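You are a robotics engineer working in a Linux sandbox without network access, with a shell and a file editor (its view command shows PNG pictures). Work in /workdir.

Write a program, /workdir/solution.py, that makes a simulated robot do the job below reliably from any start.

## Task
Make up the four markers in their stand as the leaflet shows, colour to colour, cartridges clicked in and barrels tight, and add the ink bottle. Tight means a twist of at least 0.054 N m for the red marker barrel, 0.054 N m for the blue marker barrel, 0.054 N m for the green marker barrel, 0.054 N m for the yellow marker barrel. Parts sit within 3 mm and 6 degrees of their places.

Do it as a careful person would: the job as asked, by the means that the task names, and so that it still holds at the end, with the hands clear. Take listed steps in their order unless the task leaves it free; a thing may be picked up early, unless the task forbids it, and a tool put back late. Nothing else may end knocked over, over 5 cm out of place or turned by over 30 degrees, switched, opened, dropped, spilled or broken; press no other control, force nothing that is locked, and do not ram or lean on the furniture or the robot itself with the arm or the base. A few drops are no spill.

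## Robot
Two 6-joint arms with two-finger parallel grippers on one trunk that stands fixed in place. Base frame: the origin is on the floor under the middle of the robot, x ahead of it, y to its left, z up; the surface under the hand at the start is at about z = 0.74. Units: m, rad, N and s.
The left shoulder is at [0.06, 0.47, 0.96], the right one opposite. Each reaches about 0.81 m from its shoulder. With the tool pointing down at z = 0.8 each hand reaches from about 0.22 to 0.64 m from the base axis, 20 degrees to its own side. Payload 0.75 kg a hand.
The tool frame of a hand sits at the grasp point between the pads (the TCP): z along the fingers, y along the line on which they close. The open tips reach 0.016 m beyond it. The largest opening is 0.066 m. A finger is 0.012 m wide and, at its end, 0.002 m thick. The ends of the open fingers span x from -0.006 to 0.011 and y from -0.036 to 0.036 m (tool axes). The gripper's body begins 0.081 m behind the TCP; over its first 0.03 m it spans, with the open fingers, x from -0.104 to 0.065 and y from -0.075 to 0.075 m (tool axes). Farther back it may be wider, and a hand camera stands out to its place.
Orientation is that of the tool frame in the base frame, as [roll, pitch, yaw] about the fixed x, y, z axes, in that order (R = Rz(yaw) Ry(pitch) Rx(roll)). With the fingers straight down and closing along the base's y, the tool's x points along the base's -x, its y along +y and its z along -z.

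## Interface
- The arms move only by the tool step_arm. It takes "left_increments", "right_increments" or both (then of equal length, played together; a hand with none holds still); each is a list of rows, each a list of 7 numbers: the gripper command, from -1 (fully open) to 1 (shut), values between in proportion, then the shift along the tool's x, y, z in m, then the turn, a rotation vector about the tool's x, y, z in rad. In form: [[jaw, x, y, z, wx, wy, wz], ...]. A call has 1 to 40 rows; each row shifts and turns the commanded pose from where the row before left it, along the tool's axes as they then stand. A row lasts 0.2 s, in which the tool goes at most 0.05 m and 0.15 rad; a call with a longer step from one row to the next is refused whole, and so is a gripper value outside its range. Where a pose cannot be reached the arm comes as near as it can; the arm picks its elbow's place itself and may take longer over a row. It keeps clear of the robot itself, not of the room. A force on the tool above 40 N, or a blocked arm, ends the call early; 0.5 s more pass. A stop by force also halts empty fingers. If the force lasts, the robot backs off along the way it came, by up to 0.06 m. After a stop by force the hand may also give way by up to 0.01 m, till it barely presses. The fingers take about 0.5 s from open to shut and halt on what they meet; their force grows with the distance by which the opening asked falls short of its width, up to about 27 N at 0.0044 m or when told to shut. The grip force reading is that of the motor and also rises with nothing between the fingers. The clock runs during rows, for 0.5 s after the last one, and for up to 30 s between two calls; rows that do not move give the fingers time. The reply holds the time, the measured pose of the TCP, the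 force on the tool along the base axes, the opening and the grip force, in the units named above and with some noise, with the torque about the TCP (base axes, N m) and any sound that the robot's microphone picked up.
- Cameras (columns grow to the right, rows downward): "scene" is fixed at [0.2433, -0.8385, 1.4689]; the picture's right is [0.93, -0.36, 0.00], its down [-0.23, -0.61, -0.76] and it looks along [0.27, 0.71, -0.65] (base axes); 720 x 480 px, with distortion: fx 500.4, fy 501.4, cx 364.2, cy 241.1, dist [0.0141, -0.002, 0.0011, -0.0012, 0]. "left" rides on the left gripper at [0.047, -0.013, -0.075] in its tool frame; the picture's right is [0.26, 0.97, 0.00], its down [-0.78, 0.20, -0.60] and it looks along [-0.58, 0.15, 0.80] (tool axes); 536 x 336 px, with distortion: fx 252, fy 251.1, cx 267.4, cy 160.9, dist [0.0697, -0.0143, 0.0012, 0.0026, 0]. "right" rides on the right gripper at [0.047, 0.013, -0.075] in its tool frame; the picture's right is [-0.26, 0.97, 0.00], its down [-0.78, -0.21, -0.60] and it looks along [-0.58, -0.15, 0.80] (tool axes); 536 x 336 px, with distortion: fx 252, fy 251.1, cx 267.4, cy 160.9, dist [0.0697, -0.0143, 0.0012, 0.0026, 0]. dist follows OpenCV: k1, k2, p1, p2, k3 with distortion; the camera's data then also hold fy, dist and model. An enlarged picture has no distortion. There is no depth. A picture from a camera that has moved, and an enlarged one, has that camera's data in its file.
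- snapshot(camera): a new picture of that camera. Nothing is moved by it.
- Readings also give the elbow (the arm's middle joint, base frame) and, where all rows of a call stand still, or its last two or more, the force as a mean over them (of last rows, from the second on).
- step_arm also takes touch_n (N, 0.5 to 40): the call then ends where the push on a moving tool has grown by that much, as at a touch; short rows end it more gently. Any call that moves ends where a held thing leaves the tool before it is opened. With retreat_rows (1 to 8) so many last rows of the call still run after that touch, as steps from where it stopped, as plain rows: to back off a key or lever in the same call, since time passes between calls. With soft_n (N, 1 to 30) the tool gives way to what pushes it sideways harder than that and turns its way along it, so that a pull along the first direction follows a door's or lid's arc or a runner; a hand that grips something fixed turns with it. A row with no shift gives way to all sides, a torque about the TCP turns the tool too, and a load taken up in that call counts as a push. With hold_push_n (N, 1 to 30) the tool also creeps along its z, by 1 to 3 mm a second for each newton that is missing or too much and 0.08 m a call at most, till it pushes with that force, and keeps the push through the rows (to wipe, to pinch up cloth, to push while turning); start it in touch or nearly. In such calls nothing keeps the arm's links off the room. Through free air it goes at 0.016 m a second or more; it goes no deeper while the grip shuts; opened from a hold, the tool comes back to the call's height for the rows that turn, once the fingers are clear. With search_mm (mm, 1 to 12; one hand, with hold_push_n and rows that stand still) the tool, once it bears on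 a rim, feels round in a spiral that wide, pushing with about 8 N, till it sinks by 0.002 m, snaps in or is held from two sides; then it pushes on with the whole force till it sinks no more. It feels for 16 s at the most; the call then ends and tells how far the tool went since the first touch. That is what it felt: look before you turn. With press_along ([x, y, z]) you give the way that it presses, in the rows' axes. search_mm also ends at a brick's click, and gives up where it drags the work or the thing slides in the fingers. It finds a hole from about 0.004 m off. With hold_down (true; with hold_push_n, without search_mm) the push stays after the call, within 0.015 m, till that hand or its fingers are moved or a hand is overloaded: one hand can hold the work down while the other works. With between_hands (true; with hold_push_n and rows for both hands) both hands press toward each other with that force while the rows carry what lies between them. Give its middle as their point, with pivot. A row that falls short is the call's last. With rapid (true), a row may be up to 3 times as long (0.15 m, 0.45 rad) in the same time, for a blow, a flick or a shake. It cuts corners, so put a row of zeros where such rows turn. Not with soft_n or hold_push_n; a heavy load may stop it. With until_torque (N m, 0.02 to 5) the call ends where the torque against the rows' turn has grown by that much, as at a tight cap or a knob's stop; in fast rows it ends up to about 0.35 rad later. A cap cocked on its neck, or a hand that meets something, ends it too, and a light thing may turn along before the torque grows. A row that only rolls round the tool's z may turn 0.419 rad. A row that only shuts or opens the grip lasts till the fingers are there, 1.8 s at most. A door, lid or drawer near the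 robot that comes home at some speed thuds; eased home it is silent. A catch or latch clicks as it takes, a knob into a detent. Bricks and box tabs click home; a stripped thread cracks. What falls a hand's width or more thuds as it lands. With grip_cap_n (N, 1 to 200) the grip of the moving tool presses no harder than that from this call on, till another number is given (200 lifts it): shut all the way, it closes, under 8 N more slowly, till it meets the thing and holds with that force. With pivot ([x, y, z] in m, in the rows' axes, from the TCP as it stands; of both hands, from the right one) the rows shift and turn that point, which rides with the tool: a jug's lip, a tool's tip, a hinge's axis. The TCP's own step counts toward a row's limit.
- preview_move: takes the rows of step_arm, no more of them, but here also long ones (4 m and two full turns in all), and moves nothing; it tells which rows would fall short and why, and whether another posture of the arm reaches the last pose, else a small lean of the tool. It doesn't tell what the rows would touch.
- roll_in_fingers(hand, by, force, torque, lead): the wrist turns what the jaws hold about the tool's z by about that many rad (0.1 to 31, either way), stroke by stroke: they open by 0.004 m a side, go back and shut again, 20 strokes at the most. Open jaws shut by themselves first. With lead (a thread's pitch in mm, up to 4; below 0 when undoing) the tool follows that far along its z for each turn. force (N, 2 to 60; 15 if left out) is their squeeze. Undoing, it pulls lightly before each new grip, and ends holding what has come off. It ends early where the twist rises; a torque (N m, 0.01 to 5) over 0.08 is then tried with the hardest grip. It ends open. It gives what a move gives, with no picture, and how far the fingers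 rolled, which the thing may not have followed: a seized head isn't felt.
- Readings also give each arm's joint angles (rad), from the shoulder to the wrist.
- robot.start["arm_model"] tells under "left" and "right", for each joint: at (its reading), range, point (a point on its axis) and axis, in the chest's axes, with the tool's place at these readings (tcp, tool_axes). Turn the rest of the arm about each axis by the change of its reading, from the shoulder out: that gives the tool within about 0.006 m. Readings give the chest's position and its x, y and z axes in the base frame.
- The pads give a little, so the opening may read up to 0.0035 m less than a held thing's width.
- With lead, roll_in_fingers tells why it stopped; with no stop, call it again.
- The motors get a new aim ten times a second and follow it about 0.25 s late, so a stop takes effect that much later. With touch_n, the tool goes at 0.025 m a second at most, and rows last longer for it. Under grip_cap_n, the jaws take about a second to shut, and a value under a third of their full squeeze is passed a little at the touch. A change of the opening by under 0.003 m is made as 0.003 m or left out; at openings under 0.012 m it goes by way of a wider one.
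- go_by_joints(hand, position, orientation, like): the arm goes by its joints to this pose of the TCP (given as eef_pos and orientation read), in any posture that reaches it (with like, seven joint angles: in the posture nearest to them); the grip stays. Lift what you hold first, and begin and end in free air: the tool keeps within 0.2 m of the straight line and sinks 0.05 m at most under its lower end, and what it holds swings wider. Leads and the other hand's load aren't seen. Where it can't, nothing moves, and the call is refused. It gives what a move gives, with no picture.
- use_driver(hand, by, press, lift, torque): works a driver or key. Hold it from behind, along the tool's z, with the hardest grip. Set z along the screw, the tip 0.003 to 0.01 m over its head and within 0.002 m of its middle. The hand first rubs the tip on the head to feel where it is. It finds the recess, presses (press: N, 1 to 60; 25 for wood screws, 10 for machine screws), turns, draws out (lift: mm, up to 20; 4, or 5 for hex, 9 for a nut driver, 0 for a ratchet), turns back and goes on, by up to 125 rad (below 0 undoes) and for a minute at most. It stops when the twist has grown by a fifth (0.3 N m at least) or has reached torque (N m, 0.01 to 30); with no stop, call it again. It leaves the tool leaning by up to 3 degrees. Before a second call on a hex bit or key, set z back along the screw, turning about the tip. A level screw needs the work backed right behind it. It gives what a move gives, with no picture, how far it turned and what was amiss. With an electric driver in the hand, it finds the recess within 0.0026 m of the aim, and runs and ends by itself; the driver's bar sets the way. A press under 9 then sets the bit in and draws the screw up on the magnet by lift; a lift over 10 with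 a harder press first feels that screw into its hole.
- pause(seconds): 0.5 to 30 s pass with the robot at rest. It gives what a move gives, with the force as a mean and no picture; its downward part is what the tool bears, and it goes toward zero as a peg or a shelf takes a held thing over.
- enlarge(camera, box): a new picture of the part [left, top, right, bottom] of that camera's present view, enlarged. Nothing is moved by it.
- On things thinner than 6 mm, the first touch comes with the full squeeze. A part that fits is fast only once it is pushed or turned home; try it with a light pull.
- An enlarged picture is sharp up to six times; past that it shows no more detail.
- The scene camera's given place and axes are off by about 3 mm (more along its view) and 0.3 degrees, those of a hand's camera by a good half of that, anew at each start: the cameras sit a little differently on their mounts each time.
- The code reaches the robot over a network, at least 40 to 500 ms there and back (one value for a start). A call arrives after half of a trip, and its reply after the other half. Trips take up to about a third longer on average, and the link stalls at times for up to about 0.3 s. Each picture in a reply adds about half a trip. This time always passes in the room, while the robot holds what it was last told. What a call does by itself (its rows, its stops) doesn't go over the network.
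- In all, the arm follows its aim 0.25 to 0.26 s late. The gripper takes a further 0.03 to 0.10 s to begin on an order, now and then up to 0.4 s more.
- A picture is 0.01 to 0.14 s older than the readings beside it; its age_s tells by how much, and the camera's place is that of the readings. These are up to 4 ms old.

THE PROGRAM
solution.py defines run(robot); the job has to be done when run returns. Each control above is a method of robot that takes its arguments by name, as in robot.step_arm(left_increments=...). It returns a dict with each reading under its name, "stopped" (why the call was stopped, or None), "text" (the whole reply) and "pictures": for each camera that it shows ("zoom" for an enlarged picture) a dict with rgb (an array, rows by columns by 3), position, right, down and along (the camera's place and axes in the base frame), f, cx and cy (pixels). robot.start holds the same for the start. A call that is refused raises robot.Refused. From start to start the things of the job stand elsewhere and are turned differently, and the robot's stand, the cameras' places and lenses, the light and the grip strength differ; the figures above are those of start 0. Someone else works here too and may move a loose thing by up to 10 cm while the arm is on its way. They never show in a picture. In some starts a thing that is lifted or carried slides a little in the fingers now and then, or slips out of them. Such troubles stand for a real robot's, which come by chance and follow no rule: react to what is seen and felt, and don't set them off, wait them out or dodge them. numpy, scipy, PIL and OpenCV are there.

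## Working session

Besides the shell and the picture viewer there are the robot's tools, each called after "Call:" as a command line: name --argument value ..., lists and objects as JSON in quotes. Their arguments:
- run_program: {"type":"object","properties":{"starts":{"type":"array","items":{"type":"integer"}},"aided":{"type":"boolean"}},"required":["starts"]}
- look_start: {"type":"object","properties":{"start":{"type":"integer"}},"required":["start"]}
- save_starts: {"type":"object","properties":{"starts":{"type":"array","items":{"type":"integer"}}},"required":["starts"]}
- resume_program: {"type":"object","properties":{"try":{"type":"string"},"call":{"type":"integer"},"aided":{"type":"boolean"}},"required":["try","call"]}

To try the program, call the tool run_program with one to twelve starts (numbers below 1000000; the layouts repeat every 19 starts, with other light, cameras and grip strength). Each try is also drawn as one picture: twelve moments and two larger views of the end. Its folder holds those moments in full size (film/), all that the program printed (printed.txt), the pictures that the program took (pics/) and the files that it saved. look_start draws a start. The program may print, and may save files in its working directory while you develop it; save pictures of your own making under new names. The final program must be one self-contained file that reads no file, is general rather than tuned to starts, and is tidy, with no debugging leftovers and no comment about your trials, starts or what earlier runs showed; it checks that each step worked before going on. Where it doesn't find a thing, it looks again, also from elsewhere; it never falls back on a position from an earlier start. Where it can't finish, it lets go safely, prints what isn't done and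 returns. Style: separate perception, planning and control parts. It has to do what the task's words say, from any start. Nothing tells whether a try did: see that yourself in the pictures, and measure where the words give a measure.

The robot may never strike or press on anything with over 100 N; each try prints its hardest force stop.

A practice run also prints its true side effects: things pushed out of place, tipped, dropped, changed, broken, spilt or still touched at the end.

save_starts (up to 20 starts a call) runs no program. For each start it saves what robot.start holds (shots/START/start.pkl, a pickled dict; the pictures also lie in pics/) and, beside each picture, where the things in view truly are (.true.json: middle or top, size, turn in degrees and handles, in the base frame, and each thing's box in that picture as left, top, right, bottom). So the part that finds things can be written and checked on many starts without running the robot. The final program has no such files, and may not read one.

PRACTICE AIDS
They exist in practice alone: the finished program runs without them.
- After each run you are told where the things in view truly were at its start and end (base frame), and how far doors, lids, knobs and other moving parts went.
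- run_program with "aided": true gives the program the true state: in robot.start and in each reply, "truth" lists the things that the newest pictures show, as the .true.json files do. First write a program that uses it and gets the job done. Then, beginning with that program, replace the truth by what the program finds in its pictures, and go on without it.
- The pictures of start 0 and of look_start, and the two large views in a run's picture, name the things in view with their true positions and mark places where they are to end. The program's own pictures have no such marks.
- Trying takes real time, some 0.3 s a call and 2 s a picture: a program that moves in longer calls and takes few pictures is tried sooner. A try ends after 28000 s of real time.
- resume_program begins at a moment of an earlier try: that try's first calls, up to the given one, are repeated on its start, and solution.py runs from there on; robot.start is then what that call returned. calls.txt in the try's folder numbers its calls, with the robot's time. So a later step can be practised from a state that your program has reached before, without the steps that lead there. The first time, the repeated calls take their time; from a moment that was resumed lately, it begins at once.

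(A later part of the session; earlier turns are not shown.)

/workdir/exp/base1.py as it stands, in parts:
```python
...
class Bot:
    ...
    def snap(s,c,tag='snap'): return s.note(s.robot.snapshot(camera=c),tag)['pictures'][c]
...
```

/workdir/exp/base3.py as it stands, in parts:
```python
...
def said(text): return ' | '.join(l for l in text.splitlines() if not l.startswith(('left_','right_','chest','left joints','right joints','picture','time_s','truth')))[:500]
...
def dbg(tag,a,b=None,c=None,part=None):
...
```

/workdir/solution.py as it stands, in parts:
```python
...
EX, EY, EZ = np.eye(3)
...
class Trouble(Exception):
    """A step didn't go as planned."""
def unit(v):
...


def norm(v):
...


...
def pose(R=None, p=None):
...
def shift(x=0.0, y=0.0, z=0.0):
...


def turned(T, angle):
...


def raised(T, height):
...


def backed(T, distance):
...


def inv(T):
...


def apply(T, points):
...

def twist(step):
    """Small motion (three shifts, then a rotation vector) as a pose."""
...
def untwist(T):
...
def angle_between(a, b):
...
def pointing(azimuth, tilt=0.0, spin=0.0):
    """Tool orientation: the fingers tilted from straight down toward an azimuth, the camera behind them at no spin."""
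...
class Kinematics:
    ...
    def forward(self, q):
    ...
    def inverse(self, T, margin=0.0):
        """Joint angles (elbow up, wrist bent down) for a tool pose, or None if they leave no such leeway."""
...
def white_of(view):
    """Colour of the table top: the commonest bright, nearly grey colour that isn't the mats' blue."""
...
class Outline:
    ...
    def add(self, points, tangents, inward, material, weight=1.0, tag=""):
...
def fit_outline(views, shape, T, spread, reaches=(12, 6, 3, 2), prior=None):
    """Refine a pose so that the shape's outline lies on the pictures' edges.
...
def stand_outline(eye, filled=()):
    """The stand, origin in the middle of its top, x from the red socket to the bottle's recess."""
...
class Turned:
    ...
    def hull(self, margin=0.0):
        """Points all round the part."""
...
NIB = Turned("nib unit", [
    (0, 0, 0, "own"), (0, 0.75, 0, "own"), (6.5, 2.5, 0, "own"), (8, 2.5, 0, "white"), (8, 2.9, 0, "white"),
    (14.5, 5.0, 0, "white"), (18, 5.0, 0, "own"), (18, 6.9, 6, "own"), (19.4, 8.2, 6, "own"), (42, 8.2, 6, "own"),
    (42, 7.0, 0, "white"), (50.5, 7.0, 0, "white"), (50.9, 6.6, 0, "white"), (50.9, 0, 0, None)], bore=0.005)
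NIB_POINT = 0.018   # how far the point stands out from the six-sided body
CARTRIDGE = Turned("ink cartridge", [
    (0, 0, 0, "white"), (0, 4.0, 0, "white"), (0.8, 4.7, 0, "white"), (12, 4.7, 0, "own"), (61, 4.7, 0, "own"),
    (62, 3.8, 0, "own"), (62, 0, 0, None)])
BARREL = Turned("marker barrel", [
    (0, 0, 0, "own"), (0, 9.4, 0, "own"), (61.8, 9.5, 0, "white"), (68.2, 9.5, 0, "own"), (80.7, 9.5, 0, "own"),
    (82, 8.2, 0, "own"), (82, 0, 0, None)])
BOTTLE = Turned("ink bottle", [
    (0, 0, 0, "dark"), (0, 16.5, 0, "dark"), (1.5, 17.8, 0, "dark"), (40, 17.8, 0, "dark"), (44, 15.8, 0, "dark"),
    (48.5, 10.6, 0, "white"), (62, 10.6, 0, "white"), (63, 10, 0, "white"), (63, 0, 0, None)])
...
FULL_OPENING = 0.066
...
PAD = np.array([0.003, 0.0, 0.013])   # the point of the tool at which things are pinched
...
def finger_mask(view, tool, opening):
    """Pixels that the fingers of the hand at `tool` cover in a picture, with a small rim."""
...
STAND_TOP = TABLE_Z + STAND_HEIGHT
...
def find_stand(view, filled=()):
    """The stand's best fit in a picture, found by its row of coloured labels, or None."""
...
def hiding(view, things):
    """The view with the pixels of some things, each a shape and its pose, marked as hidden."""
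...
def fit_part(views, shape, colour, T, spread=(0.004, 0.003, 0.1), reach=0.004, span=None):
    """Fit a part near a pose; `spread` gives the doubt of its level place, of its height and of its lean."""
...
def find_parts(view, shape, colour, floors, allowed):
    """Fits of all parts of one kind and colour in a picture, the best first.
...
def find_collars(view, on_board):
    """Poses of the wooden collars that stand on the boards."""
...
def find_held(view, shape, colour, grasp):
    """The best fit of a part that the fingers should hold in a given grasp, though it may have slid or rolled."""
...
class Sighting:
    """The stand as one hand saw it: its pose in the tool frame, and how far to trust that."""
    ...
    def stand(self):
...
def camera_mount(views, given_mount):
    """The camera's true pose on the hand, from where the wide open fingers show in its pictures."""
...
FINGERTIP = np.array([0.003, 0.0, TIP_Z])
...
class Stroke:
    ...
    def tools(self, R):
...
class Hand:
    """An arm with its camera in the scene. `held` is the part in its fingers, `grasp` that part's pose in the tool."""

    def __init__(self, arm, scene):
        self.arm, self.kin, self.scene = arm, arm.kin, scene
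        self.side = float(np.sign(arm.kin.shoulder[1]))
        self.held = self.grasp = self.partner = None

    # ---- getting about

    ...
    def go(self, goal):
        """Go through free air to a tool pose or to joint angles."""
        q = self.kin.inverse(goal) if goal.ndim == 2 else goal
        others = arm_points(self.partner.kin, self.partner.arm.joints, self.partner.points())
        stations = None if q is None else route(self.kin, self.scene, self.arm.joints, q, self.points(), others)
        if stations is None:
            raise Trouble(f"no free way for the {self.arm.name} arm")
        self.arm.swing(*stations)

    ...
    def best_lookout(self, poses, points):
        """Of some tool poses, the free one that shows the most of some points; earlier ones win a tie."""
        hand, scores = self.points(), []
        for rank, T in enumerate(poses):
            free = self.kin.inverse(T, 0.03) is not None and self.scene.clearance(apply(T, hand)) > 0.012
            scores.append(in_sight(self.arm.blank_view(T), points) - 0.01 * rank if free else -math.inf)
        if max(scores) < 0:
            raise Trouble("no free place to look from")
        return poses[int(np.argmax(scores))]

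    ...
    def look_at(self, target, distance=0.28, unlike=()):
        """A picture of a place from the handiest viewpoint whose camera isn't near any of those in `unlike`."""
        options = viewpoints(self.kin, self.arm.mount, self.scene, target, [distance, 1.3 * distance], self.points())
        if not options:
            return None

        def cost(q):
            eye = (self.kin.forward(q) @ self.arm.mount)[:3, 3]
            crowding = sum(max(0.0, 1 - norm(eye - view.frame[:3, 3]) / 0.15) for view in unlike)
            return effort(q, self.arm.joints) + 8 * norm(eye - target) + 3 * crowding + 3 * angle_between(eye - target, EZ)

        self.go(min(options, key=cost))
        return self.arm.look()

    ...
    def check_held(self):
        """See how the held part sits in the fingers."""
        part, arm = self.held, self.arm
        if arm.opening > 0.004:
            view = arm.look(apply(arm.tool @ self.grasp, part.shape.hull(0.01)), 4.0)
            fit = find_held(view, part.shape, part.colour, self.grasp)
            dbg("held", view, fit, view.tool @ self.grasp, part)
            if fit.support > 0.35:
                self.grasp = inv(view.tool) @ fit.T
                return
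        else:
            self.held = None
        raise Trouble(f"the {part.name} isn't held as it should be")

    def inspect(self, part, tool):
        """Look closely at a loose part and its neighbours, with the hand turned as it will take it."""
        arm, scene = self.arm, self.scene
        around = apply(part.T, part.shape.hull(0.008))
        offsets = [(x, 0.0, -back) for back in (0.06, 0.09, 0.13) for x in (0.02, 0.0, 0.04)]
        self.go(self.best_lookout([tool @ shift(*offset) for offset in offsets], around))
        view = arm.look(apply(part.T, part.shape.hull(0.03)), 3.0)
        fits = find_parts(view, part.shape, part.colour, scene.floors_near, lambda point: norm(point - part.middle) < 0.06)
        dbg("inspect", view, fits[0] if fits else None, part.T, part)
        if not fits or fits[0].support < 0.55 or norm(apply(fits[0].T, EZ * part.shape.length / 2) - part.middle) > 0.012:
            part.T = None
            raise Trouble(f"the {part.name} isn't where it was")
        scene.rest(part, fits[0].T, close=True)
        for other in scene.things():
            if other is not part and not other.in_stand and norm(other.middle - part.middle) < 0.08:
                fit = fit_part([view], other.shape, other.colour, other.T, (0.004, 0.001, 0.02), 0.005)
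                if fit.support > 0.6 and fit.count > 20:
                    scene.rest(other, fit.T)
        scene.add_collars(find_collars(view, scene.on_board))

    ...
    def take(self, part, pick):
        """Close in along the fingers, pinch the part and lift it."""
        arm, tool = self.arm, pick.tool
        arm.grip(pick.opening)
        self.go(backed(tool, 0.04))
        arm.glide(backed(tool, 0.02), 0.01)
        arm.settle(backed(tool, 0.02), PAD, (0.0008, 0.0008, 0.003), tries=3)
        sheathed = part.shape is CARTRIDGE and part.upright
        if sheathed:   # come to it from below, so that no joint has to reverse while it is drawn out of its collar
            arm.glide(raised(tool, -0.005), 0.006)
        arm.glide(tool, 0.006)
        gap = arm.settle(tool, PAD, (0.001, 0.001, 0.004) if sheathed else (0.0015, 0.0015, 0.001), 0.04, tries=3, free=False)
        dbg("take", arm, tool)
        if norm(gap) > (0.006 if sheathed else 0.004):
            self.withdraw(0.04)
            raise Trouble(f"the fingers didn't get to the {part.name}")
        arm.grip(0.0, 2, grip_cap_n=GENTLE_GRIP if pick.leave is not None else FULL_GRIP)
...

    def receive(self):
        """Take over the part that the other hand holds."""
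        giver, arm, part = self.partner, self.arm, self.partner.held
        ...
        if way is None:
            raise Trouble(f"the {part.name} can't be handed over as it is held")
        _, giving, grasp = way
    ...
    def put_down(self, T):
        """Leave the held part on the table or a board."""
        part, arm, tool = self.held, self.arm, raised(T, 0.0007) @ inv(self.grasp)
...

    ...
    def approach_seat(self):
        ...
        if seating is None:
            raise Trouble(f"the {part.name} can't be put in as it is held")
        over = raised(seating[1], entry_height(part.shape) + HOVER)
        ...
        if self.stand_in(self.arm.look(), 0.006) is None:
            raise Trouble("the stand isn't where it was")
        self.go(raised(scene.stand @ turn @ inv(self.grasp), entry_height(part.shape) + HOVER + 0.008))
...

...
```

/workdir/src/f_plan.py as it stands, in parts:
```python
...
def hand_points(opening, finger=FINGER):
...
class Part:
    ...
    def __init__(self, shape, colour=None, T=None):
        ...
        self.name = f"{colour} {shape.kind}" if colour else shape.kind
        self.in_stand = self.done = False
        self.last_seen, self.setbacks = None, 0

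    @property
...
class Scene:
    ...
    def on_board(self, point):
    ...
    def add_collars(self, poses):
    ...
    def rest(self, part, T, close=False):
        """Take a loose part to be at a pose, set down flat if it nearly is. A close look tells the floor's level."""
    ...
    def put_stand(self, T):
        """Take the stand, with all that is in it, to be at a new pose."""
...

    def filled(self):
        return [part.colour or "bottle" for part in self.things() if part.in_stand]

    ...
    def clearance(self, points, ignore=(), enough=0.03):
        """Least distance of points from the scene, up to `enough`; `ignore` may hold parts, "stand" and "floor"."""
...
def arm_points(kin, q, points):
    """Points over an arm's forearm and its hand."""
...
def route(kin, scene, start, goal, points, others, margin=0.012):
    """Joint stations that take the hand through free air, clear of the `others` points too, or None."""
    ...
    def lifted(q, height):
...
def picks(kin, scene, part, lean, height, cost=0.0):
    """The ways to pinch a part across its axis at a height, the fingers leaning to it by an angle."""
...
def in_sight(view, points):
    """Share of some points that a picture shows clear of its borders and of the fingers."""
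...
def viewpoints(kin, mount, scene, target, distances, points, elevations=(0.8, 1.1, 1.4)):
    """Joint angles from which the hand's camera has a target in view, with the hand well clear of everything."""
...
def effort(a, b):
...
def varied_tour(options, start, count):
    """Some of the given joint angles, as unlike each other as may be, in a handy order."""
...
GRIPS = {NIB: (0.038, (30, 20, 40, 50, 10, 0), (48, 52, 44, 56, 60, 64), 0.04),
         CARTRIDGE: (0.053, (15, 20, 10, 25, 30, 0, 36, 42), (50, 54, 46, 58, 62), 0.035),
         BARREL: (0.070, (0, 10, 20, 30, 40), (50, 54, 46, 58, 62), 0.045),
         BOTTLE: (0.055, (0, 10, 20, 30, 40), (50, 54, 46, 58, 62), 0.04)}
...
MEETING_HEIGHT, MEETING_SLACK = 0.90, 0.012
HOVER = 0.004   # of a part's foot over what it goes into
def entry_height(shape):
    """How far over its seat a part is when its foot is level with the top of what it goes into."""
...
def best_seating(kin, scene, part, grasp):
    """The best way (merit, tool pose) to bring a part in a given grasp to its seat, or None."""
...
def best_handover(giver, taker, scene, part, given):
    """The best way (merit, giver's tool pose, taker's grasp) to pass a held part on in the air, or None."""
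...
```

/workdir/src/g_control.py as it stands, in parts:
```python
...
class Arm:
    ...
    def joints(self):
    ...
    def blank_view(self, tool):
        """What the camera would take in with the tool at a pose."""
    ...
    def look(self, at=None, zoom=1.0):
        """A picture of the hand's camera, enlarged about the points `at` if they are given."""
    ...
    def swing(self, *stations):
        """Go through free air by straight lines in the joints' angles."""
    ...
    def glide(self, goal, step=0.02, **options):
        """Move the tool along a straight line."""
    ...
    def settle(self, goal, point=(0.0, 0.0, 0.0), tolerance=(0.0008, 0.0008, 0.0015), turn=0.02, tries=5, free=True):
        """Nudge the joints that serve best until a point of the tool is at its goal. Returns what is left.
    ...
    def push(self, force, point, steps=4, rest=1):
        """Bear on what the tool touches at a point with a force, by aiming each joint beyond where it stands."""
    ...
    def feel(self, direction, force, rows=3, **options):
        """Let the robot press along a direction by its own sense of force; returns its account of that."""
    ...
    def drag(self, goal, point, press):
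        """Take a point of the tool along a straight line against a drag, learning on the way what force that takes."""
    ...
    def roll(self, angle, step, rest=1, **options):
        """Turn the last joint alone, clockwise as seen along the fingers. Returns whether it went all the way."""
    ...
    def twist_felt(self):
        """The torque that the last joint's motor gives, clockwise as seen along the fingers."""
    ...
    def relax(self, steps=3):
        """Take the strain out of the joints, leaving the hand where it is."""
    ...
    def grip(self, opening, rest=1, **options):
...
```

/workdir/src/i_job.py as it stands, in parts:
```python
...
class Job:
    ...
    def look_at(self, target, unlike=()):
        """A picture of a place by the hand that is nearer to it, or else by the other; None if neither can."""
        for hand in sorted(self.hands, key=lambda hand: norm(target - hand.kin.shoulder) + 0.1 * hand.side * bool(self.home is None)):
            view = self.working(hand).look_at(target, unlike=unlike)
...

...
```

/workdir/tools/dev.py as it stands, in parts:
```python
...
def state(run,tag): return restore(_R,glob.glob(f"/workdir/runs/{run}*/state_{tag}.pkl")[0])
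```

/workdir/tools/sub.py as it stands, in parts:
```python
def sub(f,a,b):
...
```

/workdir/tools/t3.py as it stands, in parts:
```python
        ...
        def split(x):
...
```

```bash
            if hand.held and hand.held.setbacks % 2 == 0:
                self.lay_down(hand)

    def due(self, shape):
        """The parts of a kind that are still to be fitted and can be."""
        under = {CARTRIDGE: NIB, BARREL: CARTRIDGE}.get(shape)
        return [part for part in self.scene.parts.values() if part.shape is shape and not part.done
                and part.setbacks < SETBACKS and (under is None or self.scene.parts[under, part.colour].done)]

    def attempt(self, step, *arguments):
        """Run a step; after a setback, recover. Returns whether the step went through."""
        try:
            step(*arguments)
            return True
        except Trouble as trouble:
            try:
                self.recover(trouble)
            except Trouble as further:
                print(f"setback: {further}")
                dbg("trouble", further)
            return False

    def assemble(self):
        for shape in (NIB, CARTRIDGE, BARREL, BOTTLE):
            for _ in range(60):
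                if not self.due(shape):
                    break
                self.attempt(self.advance, self.due(shape))
            dbg("stage", shape, self)
E
python - <<'E'
exec(open('/workdir/tools/sub.py').read())
sub('/workdir/src/h_hand.py','''    def park(self):
        home = self.kin.inverse(pose(pointing(0.0), [0.3, self.side * 0.55, 1.0]))
        if effort(home, self.arm.joints) > 0.1:
            self.go(home)
''','''    def rest_joints(self):
        return self.kin.inverse(pose(pointing(0.0), [0.3, self.side * 0.55, 1.0]))

    def parked(self):
        return effort(self.rest_joints(), self.arm.joints) < 0.25

    def park(self):
        if not self.parked():
            self.go(self.rest_joints())
''')
sub('/workdir/src/g_control.py','''        view.tool = self.kin.forward(view.joints)
        view.frame = view.tool @ self.mount
        view.hidden = finger_mask(view, view.tool, self.opening)
        view.white = white_of(view) if self.white is None else self.white
        return view
''','''        self.corrected(view)
        view.hidden = finger_mask(view, view.tool, self.opening)
        view.white = white_of(view) if self.white is None else self.white
        return view

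    def corrected(self, view):
        """Place a picture's camera by the arm's present calibration."""
        view.tool = self.kin.forward(view.joints)
        view.frame = view.tool @ self.mount
        return view
''')
sub('/workdir/src/h_hand.py','''            view.frame, view.white = view.tool @ arm.mount, arm.white
''','''            arm.corrected(view).white = arm.white
''')
E
cat > exp/base3.py <<'E'

import pickle,time,traceback
np.set_printoptions(precision=4,suppress=True,linewidth=220)
_Link=Link
class Link(_Link):
    def __init__(s,robot): super().__init__(robot);s.truth={};s.n=0;s.nv=0;s.note(robot.start);K_[0]=s
    def note(s,r):
        for t in (r.get('truth') or []): s.truth[t['name']]=t
    def call(s,n,**k):
        s.n+=1;r=super().call(n,**k);s.note(r)
        for key in r:
            if 'reach' in key or 'hear' in key or 'stopped in' in key and 'it sank' not in r[key]: log('   !',s.n,key,r[key])
        return r
K_=[None];QUIET=set();LOG=[None]
def log(*a):
    if LOG[0] is None: LOG[0]=open('log.txt','w')
    print(*a,file=LOG[0],flush=True)
def mm(T): return (untwist(T)*[1000,1000,1000,57.3,57.3,57.3]).round(1)
def keep(k,tag,v,**x):
    w=copy.copy(v);w.rgb=w.rgb.astype(np.uint8);w.maps={};w.hidden=None if w.hidden is None else w.hidden.astype(np.uint8)
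    k.nv+=1;pickle.dump((tag,w.__dict__,x),open(f'view_{k.nv:03d}_{tag}.pkl','wb'))
def tru(k,n): t=k.truth.get(n);return t and (t['centre'],t['yaw'],t['tilt'])
def true_pose(t,K):
    c=np.array(t['centre'])
    if t['tilt']>45:
        z=-flat(np.radians(t['yaw']+90));x=np.cross(EZ,z);return pose(np.column_stack([x,np.cross(z,x),z]),c-z*K.length/2)
    return pose(rot(EZ*np.radians(t['yaw'])),c-EZ*K.length/2)
def rel(k,p):
    if p.name not in k.truth or 'marker stand' not in k.truth: return ''
    t=k.truth[p.name];s=k.truth['marker stand'];S=pose(rot(EZ*np.radians(s['yaw'])),np.array(s['centre'])+[0,0,.02])
    return ((apply(inv(S),t['centre'])-[SOCKET_X.get(p.colour,RECESS_X),0,p.shape.length/2+SEAT_HEIGHT[p.shape]])*1000).round(1).tolist(),round(wrap(t['yaw']-s['yaw'],60),1),t['tilt']
def said(text): return ' | '.join(l for l in text.splitlines() if not l.startswith(('left_','right_','chest','left joints','right joints','picture','time_s','truth')))[:500]
def save(job,tag):
    k=job.link;r,s=k.robot,k.state;k.robot=k.state=None
    ids={id(x):n for n,x in dict(NIB=NIB,CARTRIDGE=CARTRIDGE,BARREL=BARREL,BOTTLE=BOTTLE,COLLAR=COLLAR).items()}
    class P(pickle.Pickler):
        def persistent_id(s,o):
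            if isinstance(o,type) and o.__name__ in globals() and globals()[o.__name__] is o: return o.__name__
            return ids.get(id(o))
    P(open(f'state_{tag}.pkl','wb')).dump(job);k.robot,k.state=r,s;log('SAVED',tag,'call',k.n,k.state['time_s'])
def restore(robot,f):
    class U(pickle.Unpickler):
        def persistent_load(s,n): return globals()[n]
    job=U(open(f,'rb')).load();k=K_[0]=job.link;k.robot=robot;k.state=robot.start
    for h in job.hands: h.arm.aim_known=False
    return job
JOB=[None]
def dbg(tag,a,b=None,c=None,part=None):
    k=K_[0];head=f'{k.n} {tag}'
    if tag in QUIET: return
    if isinstance(a,Arm):
        T=a.tool;log(' ',head,a.name[0],'' if b is None else ((T[:3,3]-b[:3,3])*1000).round(1).tolist(),'lag',((a.aim-a.joints-a.friction(a.joints)[0])*1000).round().astype(int).tolist(),'w',a.opening)
    elif isinstance(a,View):
        keep(k,tag,a,T=b and b.T,kind=part and part.shape.kind,colour=part and part.colour,prior=c)
        if c is not None: log(' ',head,f'v{k.nv}',b and (mm(inv(c)@b.T).tolist(),round(b.support,2),b.count),(rel(k,part) if tag=='seat' else tru(k,part.name) or '') if part else (tru(k,'marker stand') or '', b and place_of(b.T)) if tag=='locate' else '')
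    elif tag=='stock':
        t=k.truth.get(a.name);log(' ',head,a.name,round(b,2),a.middle.round(3),'up' if a.upright else 'lying',t and ((a.middle-t['centre'])*1000).round())
    elif tag=='pick': log(head,a.name,'L' if b.kin.shoulder[1]>0 else 'R','merit',round(b.merit,2),'tilt',round(math.degrees(angle_between(b.tool[:3,2],-EZ))),'open',round(b.opening*1000),'RESTAGE' if b.leave is not None else '',k.state['time_s'])
    elif tag=='stroke':
        p=apply(inv(JOB[0].scene.stand),a.start);log(head,'L' if a.kin.shoulder[1]>0 else 'R',(('recess' if p[0]>0 else 'red') if a.in_hole else f'side {p.round(2)}'),(a.stations[1]-a.stations[0]).round(3),'lean',round(math.degrees(angle_between(a.R[:,2],-EZ))),'to',place_of(a.stand))
    elif tag=='done': log(head,a.name,rel(k,a),k.state['time_s'],'cpu',round(time.process_time()));save(JOB[0],a.name.replace(' ','_'))
    elif tag=='stage': pass
    elif tag=='trouble': log('TROUBLE',head,a,[f'{f.name}' for f in traceback.extract_tb(a.__traceback__)][1:]);print('   at call',k.n)
    else: log(' ',head,a,b if b is not None else '')
E
cat > exp/f1.py <<'E'
def run(robot):
    job=JOB[0]=Job(robot);sc=job.scene
    job.survey(job.calibrate_arms());save(job,'survey')
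    print(job.slide_stand(within_reach(sc,[(job.right.kin,UPRIGHT_REACH),(job.left.kin,LEANING_REACH)])),job.strokes,'front',sc.front,'missing',[p.name for p in sc.parts.values() if p.T is None],round(time.process_time()))
    for h in job.hands: h.park()
    save(job,'slid')
E
grep -n "base2" tools/dev.py; sed -i 's#exp/base2.py#exp/base3.py#; s#^def state.*#def state(run,tag): return restore(_R,glob.glob(f"/workdir/runs/{run}*/state_{tag}.pkl")[0])#' tools/dev.py
tools/b.sh exp/base3.py exp/f1.py; python -c "import ast;ast.parse(open('solution.py').read())"; python -m pyflakes solution.py 2>&1 | head; python - <<'E'
import pickle;print([k for k in pickle.load(open('/workdir/shots/0/start.pkl','rb'))])
E
```

```text
47:exec(open('/workdir/exp/base2.py').read())
python3.13: No module named pyflakes
['stopped', 'text', 'time_s', 'left_eef_pos', 'left_orientation', 'left_force', 'left_ft_torque', 'left_gripper_width', 'left_gripper_force', 'left_joint angles', 'left_elbow', 'right_eef_pos', 'right_orientation', 'right_force', 'right_ft_torque', 'right_gripper_width', 'right_gripper_force', 'right_joint angles', 'right_elbow', 'chest position', 'chest axes', 'pictures', 'arm_model']Traceback (most recent call last):
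  File "<stdin>", line 3, in <module>
  File "<string>", line 2, in sub
FileNotFoundError: [Errno 2] No such file or directory: '/workdir//workdir/src/h_hand.py'
Traceback (most recent call last):
  File "<stdin>", line 2, in <module>
  File "<string>", line 2, in sub
FileNotFoundError: [Errno 2] No such file or directory: '/workdir//workdir/src/h_hand.py'
```

```bash
cd /workdir; cat tools/sub.py; ls -t /tmp/bash_jobs.*/ | head -3; d=$(ls -td /tmp/bash_jobs.*/* | sed -n 2p); ls -la $d; grep -rl "come_down_on" /tmp 2>/dev/null | head
```

```text
def sub(f,a,b):
    f='/workdir/'+f;s=open(f).read();assert s.count(a)==1,(f,a,s.count(a));open(f,'w').write(s.replace(a,b))
def cut(f,a,b,new):
    f='/workdir/'+f;s=open(f).read();i=s.index(a);j=s.index(b,i) if b else len(s);open(f,'w').write(s[:i]+new+s[j:])
98c3cafd7aef
total 160
drwxr-xr-x 10 agent agent   4096 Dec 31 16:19 .
drwxr-xr-x 22 root  root    4096 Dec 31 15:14 ..
drwxr-xr-x  2 agent agent   4096 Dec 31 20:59 exp
drwxr-xr-x  2 agent agent   4096 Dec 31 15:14 pics
drwxr-xr-x 43 agent agent   4096 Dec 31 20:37 runs
drwxr-xr-x 21 agent agent   4096 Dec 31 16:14 shots
-rw-r--r--  1 agent agent 120583 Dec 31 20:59 solution.py
drwxr-xr-x  2 agent agent   4096 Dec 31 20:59 src
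drwxr-xr-x  3 agent agent   4096 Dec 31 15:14 start0
drwxr-xr-x  2 agent agent   4096 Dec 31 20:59 tools
drwxr-xr-x  2 agent agent   4096 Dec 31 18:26 v
```

```bash
cd /workdir; sed -i "s#f='/workdir/'+f;#f=f if f[0]=='/' else '/workdir/'+f;#" tools/sub.py
cat > src/h_hand.py <<'E'


# ======================================================================
# Control: an arm at work in the scene, looking, taking and putting
# ======================================================================

GENTLE_GRIP, FULL_GRIP = 5, 200
SUNK = {NIB: 0.031, CARTRIDGE: 0.010, BARREL: 0.0, BOTTLE: 0.013}   # the height up to which a seated part is hidden
SCREWING_PAD = np.array([0.0012, 0.0, 0.013])   # nearly on the wrist's axis, yet well within the pads
WRIST_SWEEP = 2.7
TIGHT = 0.16   # N m at the wrist's motor: the twist asked for, the joint's friction and a margin


class Hand:
    """An arm with its camera in the scene. `held` is the part in its fingers, `grasp` that part's pose in the tool."""

    def __init__(self, arm, scene):
        self.arm, self.kin, self.scene = arm, arm.kin, scene
        self.side = float(np.sign(arm.kin.shoulder[1]))
        self.held = self.grasp = self.partner = None

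    # ---- getting about

    def points(self):
        points = hand_points(self.arm.opening)
        return points if self.held is None else np.vstack([points, apply(self.grasp, self.held.shape.hull())])

    def go(self, goal):
        """Go through free air to a tool pose or to joint angles."""
        q = self.kin.inverse(goal) if goal.ndim == 2 else goal
        others = arm_points(self.partner.kin, self.partner.arm.joints, self.partner.points())
        stations = None if q is None else route(self.kin, self.scene, self.arm.joints, q, self.points(), others)
        if stations is None:
            raise Trouble(f"no free way for the {self.arm.name} arm")
        self.arm.swing(*stations)

    def rest_joints(self):
        return self.kin.inverse(pose(pointing(0.0), [0.3, self.side * 0.55, 1.0]))

    def parked(self):
        return effort(self.rest_joints(), self.arm.joints) < 0.25

    def park(self):
        if not self.parked():
            self.go(self.rest_joints())

    def withdraw(self, distance):
        self.arm.glide(backed(self.arm.tool, distance), 0.01)

    def retreat(self):
        """Get into free air from wherever the hand is: empty fingers back off, a held part is lifted."""
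        arm = self.arm
        if arm.opening < 0.004:
            self.held = None
        arm.relax()
        if not self.held and arm.jaw == 1 and arm.opening > 0.004:
            self.let_go()
        for distance in (0.06, 0.04, 0.02):
            goal = raised(arm.tool, distance) if self.held else backed(arm.tool, distance)
            if self.kin.inverse(goal) is not None:
                arm.glide(goal, 0.008)
                return

    # ---- looking

    def best_lookout(self, poses, points):
        """Of some tool poses, the free one that shows the most of some points; earlier ones win a tie."""
        hand, scores = self.points(), []
        for rank, T in enumerate(poses):
            free = self.kin.inverse(T, 0.03) is not None and self.scene.clearance(apply(T, hand)) > 0.012
            scores.append(in_sight(self.arm.blank_view(T), points) - 0.01 * rank if free else -math.inf)
        if max(scores) < 0:
            raise Trouble("no free place to look from")
        return poses[int(np.argmax(scores))]

    def look_at(self, target, distance=0.28, unlike=()):
        """A picture of a place from the handiest viewpoint whose camera isn't near any of those in `unlike`."""
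        if not self.held and self.arm.jaw > -1:
            self.arm.grip(FULL_OPENING)
        options = viewpoints(self.kin, self.arm.mount, self.scene, target, [distance, 1.3 * distance], self.points())
        if not options:
            return None
        here = self.arm.joints

        def cost(q):
            eye = (self.kin.forward(q) @ self.arm.mount)[:3, 3]
            likeness_of_views = sum(max(0.0, 1 - norm(eye - view.frame[:3, 3]) / 0.15) for view in unlike)
            return effort(q, here) + 8 * norm(eye - target) + 3 * likeness_of_views + 3 * angle_between(eye - target, EZ)

        self.go(min(options, key=cost))
        view = self.arm.look()
        return hiding(view, [(self.held.shape, view.tool @ self.grasp)]) if self.held else view

    def sightings(self, count=7):
        """See the stand from very different postures; the same pictures show the camera's seat and its white."""
        arm, views = self.arm, []
        options = viewpoints(self.kin, arm.mount, self.scene, self.scene.stand[:3, 3], (0.23, 0.3, 0.38), self.points())
        for q in varied_tour(options, arm.joints, count) if options else []:
            self.go(q)
            views.append(arm.look())
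        if views:
            arm.mount, arm.white = camera_mount(views, arm.given_mount), np.median([view.white for view in views], 0)
        for view in views:
            arm.corrected(view).white = arm.white
            dbg("calib", view, None, None)
        return views, [Sighting(self.kin, view, fit) for view in views for fit in [find_stand(view)] if fit]

    def stand_in(self, view, slack=0.004):
        """The stand's exact pose in a picture, where it has to be about where it was; the scene learns of it."""
        scene = self.scene
        things = [(part.shape, part.T) for part in scene.things() if part.in_stand]
        things += [(self.held.shape, view.tool @ self.grasp)] if self.held else []
        reach = slack * view.focal[0] / norm(view.frame[:3, 3] - scene.stand[:3, 3])
        fit = fit_outline([hiding(view, things)], lambda eye: stand_outline(eye, scene.filled()), scene.stand,
                          [slack, slack, 0.002, 0.008, 0.008, 5 * slack], (2 * reach + 4, reach + 3, 4, 3, 2))
        dbg("stand", view, fit, scene.stand)
        if fit.support < 0.45 or fit.count < 60:
            raise Trouble("the stand isn't where it was")
        scene.put_stand(fit.T)
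        return fit.T

    def view_stand(self, tool):
        """See the stand from a little above and behind a tool pose, with the hand turned as it is there."""
        ahead = unit((tool @ self.arm.mount)[:3, 2] * [1, 1, 0])
        poses = [pose(p=EZ * up - ahead * back) @ tool for up in (0.03, 0.05, 0.015) for back in (0.0, 0.04, 0.08, 0.12)]
        marks = [[x, y, 0] for x in np.linspace(-0.12, 0.12, 7) for y in (-0.035, 0.0, 0.035)]
        self.go(self.best_lookout(poses, apply(self.scene.stand, marks)))
        self.stand_in(self.arm.look(), 0.006)

    def check_held(self):
        """See how the held part sits in the fingers."""
        part, arm = self.held, self.arm
        if arm.opening < 0.004:
            self.held = None
            raise Trouble(f"the {part.name} isn't in the fingers")
        view = arm.look(apply(arm.tool @ self.grasp, part.shape.hull(0.01)), 4.0)
        fit = find_held(view, part.shape, part.colour, self.grasp)
        dbg("held", view, fit, view.tool @ self.grasp, part)
        if fit.support < 0.35:
            raise Trouble(f"the {part.name} isn't held as it should be")
        self.grasp = inv(view.tool) @ fit.T

    def inspect(self, part, tool):
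        """Look closely at a loose part and its neighbours, with the hand turned as it will take it."""
        arm, scene = self.arm, self.scene
        around = apply(part.T, part.shape.hull(0.008))
        offsets = [(x, 0.0, -back) for back in (0.06, 0.09, 0.13) for x in (0.02, 0.0, 0.04)]
        self.go(self.best_lookout([tool @ shift(*offset) for offset in offsets], around))
        view = arm.look(apply(part.T, part.shape.hull(0.03)), 3.0)
        fits = find_parts(view, part.shape, part.colour, scene.floors_near, lambda point: norm(point - part.middle) < 0.06)
        dbg("inspect", view, fits[0] if fits else None, part.T, part)
        if not fits or fits[0].support < 0.55 or norm(apply(fits[0].T, EZ * part.shape.length / 2) - part.middle) > 0.012:
            part.lose()
            raise Trouble(f"the {part.name} isn't where it was")
        scene.rest(part, fits[0].T, close=True)
        for other in scene.things():
            if other is not part and not other.in_stand and norm(other.middle - part.middle) < 0.08:
                fit = fit_part([view], other.shape, other.colour, other.T, (0.004, 0.001, 0.02), 0.005)
                if fit.support > 0.6 and fit.count > 20:
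                    scene.rest(other, fit.T)
        scene.add_collars(find_collars(view, scene.on_board))

    # ---- taking and letting go

    def take(self, part, pick):
        """Close in along the fingers, pinch the part and lift it."""
        arm, tool = self.arm, pick.tool
        arm.grip(pick.opening)
        self.go(backed(tool, 0.04))
        arm.glide(backed(tool, 0.02), 0.01)
        arm.settle(backed(tool, 0.02), PAD, (0.0008, 0.0008, 0.003), tries=3)
        sheathed = part.shape is CARTRIDGE and part.upright
        if sheathed:   # come to it from below, so that no joint has to reverse while it is drawn out of its collar
            arm.glide(raised(tool, -0.005), 0.006)
        arm.glide(tool, 0.006)
        gap = arm.settle(tool, PAD, (0.001, 0.001, 0.004) if sheathed else (0.0015, 0.0015, 0.001), 0.04, tries=3, free=False)
        dbg("take", arm, tool)
        if norm(gap) > (0.006 if sheathed else 0.004):
            raise Trouble(f"the fingers didn't get to the {part.name}")
        arm.grip(0.0, 2, grip_cap_n=GENTLE_GRIP if pick.leave is not None else FULL_GRIP)
        dbg("shut", arm, tool)
        self.held, self.grasp = part, inv(arm.tool) @ part.T
        if part.upright and part.shape in (CARTRIDGE, BARREL) and self.scene.on_board(part.middle):
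            self.scene.add_collars([pose(p=part.T[:3, 3])])   # its collar or peg stays behind
        part.lose()
        up = raised(arm.tool, GRIPS[part.shape][3])
        arm.glide(up, 0.006)
        dbg("lifted", arm, up)

    def receive(self):
        """Take over the part that the other hand holds."""
        giver, arm, part = self.partner, self.arm, self.partner.held
        for _ in range(3):   # the part may shift in the fingers on the way
            given = giver.grasp
            way = best_handover(giver.kin, self.kin, self.scene, part, given)
            if way is None:
                raise Trouble(f"the {part.name} can't be handed over as it is held")
            giver.go(way[1])
            giver.check_held()
            change = untwist(inv(given) @ giver.grasp)
            if norm(change[:3]) < 0.003 and norm(change[3:]) < 0.14:
                break
        T, grasp = giver.arm.tool @ giver.grasp, way[2]
        arm.grip(2 * part.shape.radius + MEETING_SLACK)
        self.go(backed(T @ inv(grasp), 0.08))
        for back in (0.04, 0.022):
            arm.glide(backed(T @ inv(grasp), back), 0.01)
            view = arm.look(apply(T, part.shape.hull(0.008)), 4.0)
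            view.hidden = np.maximum(view.hidden, finger_mask(view, giver.arm.tool, giver.arm.opening))
            fit = fit_part([view], part.shape, part.colour, T, (0.002, 0.002, 0.015), 0.004, (-1, 1))
            dbg("meet", view, fit, T, part)
            if fit.support > 0.5:
                T = fit.T
        tool = T @ inv(grasp)
        arm.settle(backed(tool, 0.02), PAD, tries=3)
        arm.glide(tool, 0.006)
        if norm(arm.settle(tool, PAD, (0.001, 0.001, 0.001), 0.04, tries=3, free=False)) < 0.004:
            arm.grip(0.0, 2, grip_cap_n=FULL_GRIP)
        dbg("received", arm, tool)
        if not 0.004 < arm.opening < 2 * part.shape.radius + 0.004:
            raise Trouble(f"the {arm.name} hand didn't get hold of the {part.name}")
        self.held, self.grasp = part, inv(arm.tool) @ T
        giver.let_go()
        giver.withdraw(0.07)
        self.check_held()

    def put_down(self, T):
        """Leave the held part on the table or a board."""
        part, arm, tool = self.held, self.arm, raised(T, 0.0007) @ inv(self.grasp)
        self.go(raised(tool, 0.03))
        arm.glide(tool, 0.006)
        arm.settle(tool, PAD, (0.004, 0.004, 0.001), 0.06, tries=2, free=False)
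        left = arm.tool @ self.grasp
        self.let_go()
        self.scene.rest(part, left)
        self.withdraw(0.03)

    def let_go(self, slack=0.01):
        self.arm.grip(self.arm.opening + slack, 3)
        self.held = None

    # ---- sliding the stand

    def shove(self, stroke):
        arm, (start, touch, end) = self.arm, stroke.tools(stroke.R)
        arm.grip(0.0, grip_cap_n=GENTLE_GRIP)
        self.go(raised(start, 0.05))
        over = raised(start, STAND_TOP + 0.008 - stroke.start[2])
        arm.glide(over, 0.008)
        arm.settle(over, FINGERTIP, (0.0015, 0.0015, 0.003), 0.04, tries=3)
        arm.glide(start, 0.005)
        dbg("down", arm, start)
        arm.drag(end, FINGERTIP, 4.0 if stroke.in_hole else 0.0)
        self.scene.put_stand(stroke.stand)
        free = pose(p=start[:3, 3] - touch[:3, 3]) @ arm.tool
        arm.glide(free, 0.008)
        arm.glide(raised(free, 0.06), 0.01)

    # ---- putting a part into the stand

    def approach_seat(self):
        """Bring the held part to over its seat. Returns its pose when seated, in the stand's frame."""
        part, scene = self.held, self.scene
        seating = best_seating(self.kin, scene, part, self.grasp)
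        if seating is None:
            raise Trouble(f"the {part.name} can't be put in as it is held")
        place, height = inv(scene.stand) @ seating[1] @ self.grasp, entry_height(part.shape) + HOVER
        self.view_stand(raised(seating[1], height))
        self.go(raised(scene.stand @ place, height + 0.008) @ inv(self.grasp))
        self.check_held()
        return place

    def align(self, place, foot):
        """See the stand from just over the entry and steer the held part's foot. Returns the tool's pose when seated."""
        arm, height = self.arm, entry_height(self.held.shape) + HOVER
        arm.glide(raised(self.scene.stand @ place, height) @ inv(self.grasp), 0.005)
        goal = raised(self.stand_in(arm.look(), 0.003) @ place, height) @ inv(self.grasp)
        arm.settle(goal, foot, (0.0007, 0.0007, 0.003), 0.025)
        dbg("align", arm, goal)
        return raised(goal, -height)

    def insert(self):
        """Put the held part into its seat, feeling for the way in, and let go of it."""
        part, arm = self.held, self.arm
        place = self.approach_seat()
        foot = apply(self.grasp, EZ * (NIB_POINT if part.shape is NIB else 0.0))
        seated = self.align(place, foot)
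        for height in {NIB: [0.015], BARREL: [entry_height(BARREL) - 0.008, 0.014]}.get(part.shape, []):
            arm.glide(raised(seated, height), 0.005)
            if arm.settle(raised(seated, height), foot, (0.0008, 0.0008, 0.003), tries=3, free=False)[2] < -0.004:
                break
        arm.link.heard = ""
        for _ in range(2):
            text = arm.feel(-EZ, 5, search_mm=3)
            dbg("felt", arm, seated);dbg("said", said(text))
            short = apply(arm.tool, foot)[2] - apply(seated, foot)[2]
            if short < (0.008 if part.shape is BARREL else 0.005):
                break
        if short > 0.008:
            raise Trouble(f"the {part.name} didn't go in")
        part.clicked = "snap" in arm.link.heard
        arm.relax()
        self.let_go()
        self.scene.put_in(part)
        self.withdraw(0.05)

    def check_seat(self, part):
        """See that a part is in its seat, and how far above its lowest place. If it isn't, the scene learns so."""
        scene, arm, shape = self.scene, self.arm, part.shape
        self.view_stand(raised(arm.tool, -0.02))
        seat = scene.seat(part)
        view = arm.look(apply(seat, shape.hull(0.03)), 3.0)
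        eye = view.frame[:3, 3]
        view = hiding(view, [(other.shape, other.T) for other in scene.things() if other.colour != part.colour
                             and other.in_stand and norm(other.T[:2, 3] - eye[:2]) < norm(seat[:2, 3] - eye[:2])])
        fits = [fit_part([view], shape, part.colour, raised(turned(seat, roll), up), (0.001, 0.003, 0.06), 0.004,
                         (SUNK[shape] - up, 1.0))
                for up in (0.0, 0.005, 0.011) for roll in np.radians([0, 30] if shape is NIB else [0])]
        fit = max(fits, key=lambda fit: fit.support - 0.1 * fit.rms)
        dbg("seat", view, fit, seat, part)
        offset = apply(inv(seat) @ fit.T, EZ * shape.length / 2) - EZ * shape.length / 2
        if fit.support < 0.45:
            part.lose()
            raise Trouble(f"the {part.name} doesn't show in its seat")
        if offset[2] > (0.0075 if shape is BARREL else 0.0035) or norm(offset[:2]) > 0.005:
            part.T, part.in_stand = fit.T, False
            raise Trouble(f"the {part.name} isn't down in its seat")
        return offset[2]

    # ---- fastening a part that is in its seat

    def come_down_on(self, part, height, pad, wrist=None):
        """Bring the open fingers round the top of a seated part, along its axis. Returns the tool's pose there."""
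        arm, scene, here = self.arm, self.scene, self.arm.joints
        options = picks(self.kin, scene, part, 0, height)
        if not options:
            raise Trouble(f"the {part.name} is out of reach")
        pick = max(options, key=lambda pick: pick.merit - effort(self.kin.inverse(pick.tool), here))
        spin = 0.0 if wrist is None else wrist - self.kin.sense * self.kin.inverse(pick.tool)[5]
        place = inv(scene.stand) @ turned(pick.tool @ pose(p=PAD), spin) @ pose(p=-pad)
        arm.grip(pick.width + 0.012)
        self.view_stand(raised(scene.stand @ place, 0.02))
        tool = scene.stand @ place
        self.go(backed(tool, 0.04))
        arm.glide(backed(tool, 0.022), 0.008)
        arm.settle(backed(tool, 0.022), pad, (0.0008, 0.0008, 0.003), tries=3)
        arm.glide(tool, 0.006)
        arm.settle(tool, pad, (0.0008, 0.0008, 0.003), tries=3, free=False)
        dbg("above", arm, tool)
        return tool

    def close_on(self, part):
        self.arm.grip(0.0, 2, grip_cap_n=FULL_GRIP)
        if abs(self.arm.opening - 2 * part.shape.radius + 0.0012) > 0.003:
            raise Trouble(f"the fingers didn't close on the {part.name}")

    def click_in(self, part):
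        """Press a cartridge into its nib, harder and harder, until it is heard to snap."""
        arm = self.arm
        tool = self.come_down_on(part, 0.054, PAD)
        self.close_on(part)
        arm.link.heard = ""
        for force in (6, 10, 14, 18, 22, 26):
            arm.push(-EZ * force, PAD, 3, 2)
            dbg(f"push {force}", arm, tool)
            if "snap" in arm.link.heard or arm.tool[2, 3] < tool[2, 3] - 0.012:
                break
        part.clicked = "snap" in arm.link.heard
        arm.relax()
        self.let_go()
        self.withdraw(0.05)
        if not part.clicked:
            raise Trouble(f"the {part.name} didn't click")

    def tightened(self):
        """Twist on in small steps; whether what the fingers hold then stands up to the full twist."""
        for _ in range(10):
            self.arm.roll(0.012, 0.1, 3)
            dbg("twist", round(self.arm.twist_felt(), 3))
            if self.arm.twist_felt() > TIGHT:
                return True
        return False

    def screw_on(self, part):
        """Turn a barrel stroke by stroke until it is tight."""
        arm, sense, total, tight = self.arm, self.kin.sense, 0.0, False
        tool = self.come_down_on(part, 0.068, SCREWING_PAD, -WRIST_SWEEP)
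        for _ in range(8):
            self.close_on(part)
            arm.push(-EZ * 2.0, SCREWING_PAD)
            start = arm.joints[5]
            while not tight and sense * arm.joints[5] < WRIST_SWEEP - 0.2:
                ran = arm.roll(WRIST_SWEEP - sense * arm.joints[5], 0.1, until_torque=0.12)
                dbg("rolled", arm, tool);dbg("said", said(arm.link.state["text"]), arm.twist_felt())
                tight = (not ran or arm.twist_felt() > 0.1) and self.tightened()
                if arm.opening < 0.012:
                    raise Trouble(f"the {part.name} slipped from the fingers")
            total += abs(arm.joints[5] - start)
            arm.relax()
            self.let_go()
            if tight:
                break
            arm.roll(-WRIST_SWEEP - sense * arm.joints[5], 0.14)
            arm.settle(tool, SCREWING_PAD, (0.001, 0.001, 0.003), 0.05, tries=3, free=False)
        dbg("screwed", total, tight)
        self.withdraw(0.05)
        if not tight:
            raise Trouble(f"the {part.name} didn't get tight")
E
python - <<'E'
exec(open('/workdir/tools/sub.py').read())
f='/workdir/src/f_plan.py'
sub(f,'''        self.in_stand = self.done = False
        self.last_seen, self.setbacks = None, 0
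''','''        self.in_stand = self.clicked = self.done = False
        self.last_seen, self.setbacks = None, 0

    def lose(self):
        self.last_seen, self.T, self.in_stand, self.done = self.middle, None, False, False
''')
sub(f,'''    def filled(self):''','''    def put_in(self, part):
        part.T, part.in_stand = self.seat(part), True

    def filled(self):''')
sub('/workdir/src/g_control.py','''        view.tool = self.kin.forward(view.joints)
        view.frame = view.tool @ self.mount
        view.hidden = finger_mask(view, view.tool, self.opening)
        view.white = white_of(view) if self.white is None else self.white
        return view
''','''        self.corrected(view)
        view.hidden = finger_mask(view, view.tool, self.opening)
        view.white = white_of(view) if self.white is None else self.white
        return view

    def corrected(self, view):
        """Place a picture's camera by the arm's present calibration."""
        view.tool = self.kin.forward(view.joints)
        view.frame = view.tool @ self.mount
        return view
''')
sub('src/i_job.py',' + 0.1 * hand.side * bool(self.home is None)):','):')
E
tools/b.sh exp/base3.py exp/f1.py
cat > tools/lint.py <<'E'
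import ast,sys,builtins,re
src=open(sys.argv[1] if len(sys.argv)>1 else '/workdir/solution.py').read();t=ast.parse(src)
names=set(dir(builtins))
for n in ast.walk(t):
    if isinstance(n,(ast.FunctionDef,ast.ClassDef)): names.add(n.name)
    elif isinstance(n,ast.Name) and isinstance(n.ctx,ast.Store): names.add(n.id)
    elif isinstance(n,ast.arg): names.add(n.arg)
    elif isinstance(n,ast.alias): names.add((n.asname or n.name).split('.')[0])
    elif isinstance(n,ast.ExceptHandler) and n.name: names.add(n.name)
print('undefined',{n.id for n in ast.walk(t) if isinstance(n,ast.Name) and n.id not in names})
defs=[n.name for n in ast.walk(t) if isinstance(n,(ast.FunctionDef,ast.ClassDef))]+[x.id for n in t.body if isinstance(n,ast.Assign) for y in n.targets for x in ast.walk(y) if isinstance(x,ast.Name)]
print('unused',[d for d in defs if len(re.findall(r'\b'+d+r'\b',src))<2 and d!='run'])
top=[n.name for n in t.body if isinstance(n,(ast.FunctionDef,ast.ClassDef))];print('twice',{d for d in top if top.count(d)>1})
E
python tools/lint.py
```

```text
undefined set()
unused ['near_to', 'true_pose', 'restore', 'assemble', 'persistent_id', 'persistent_load']
twice {'Link'}
```

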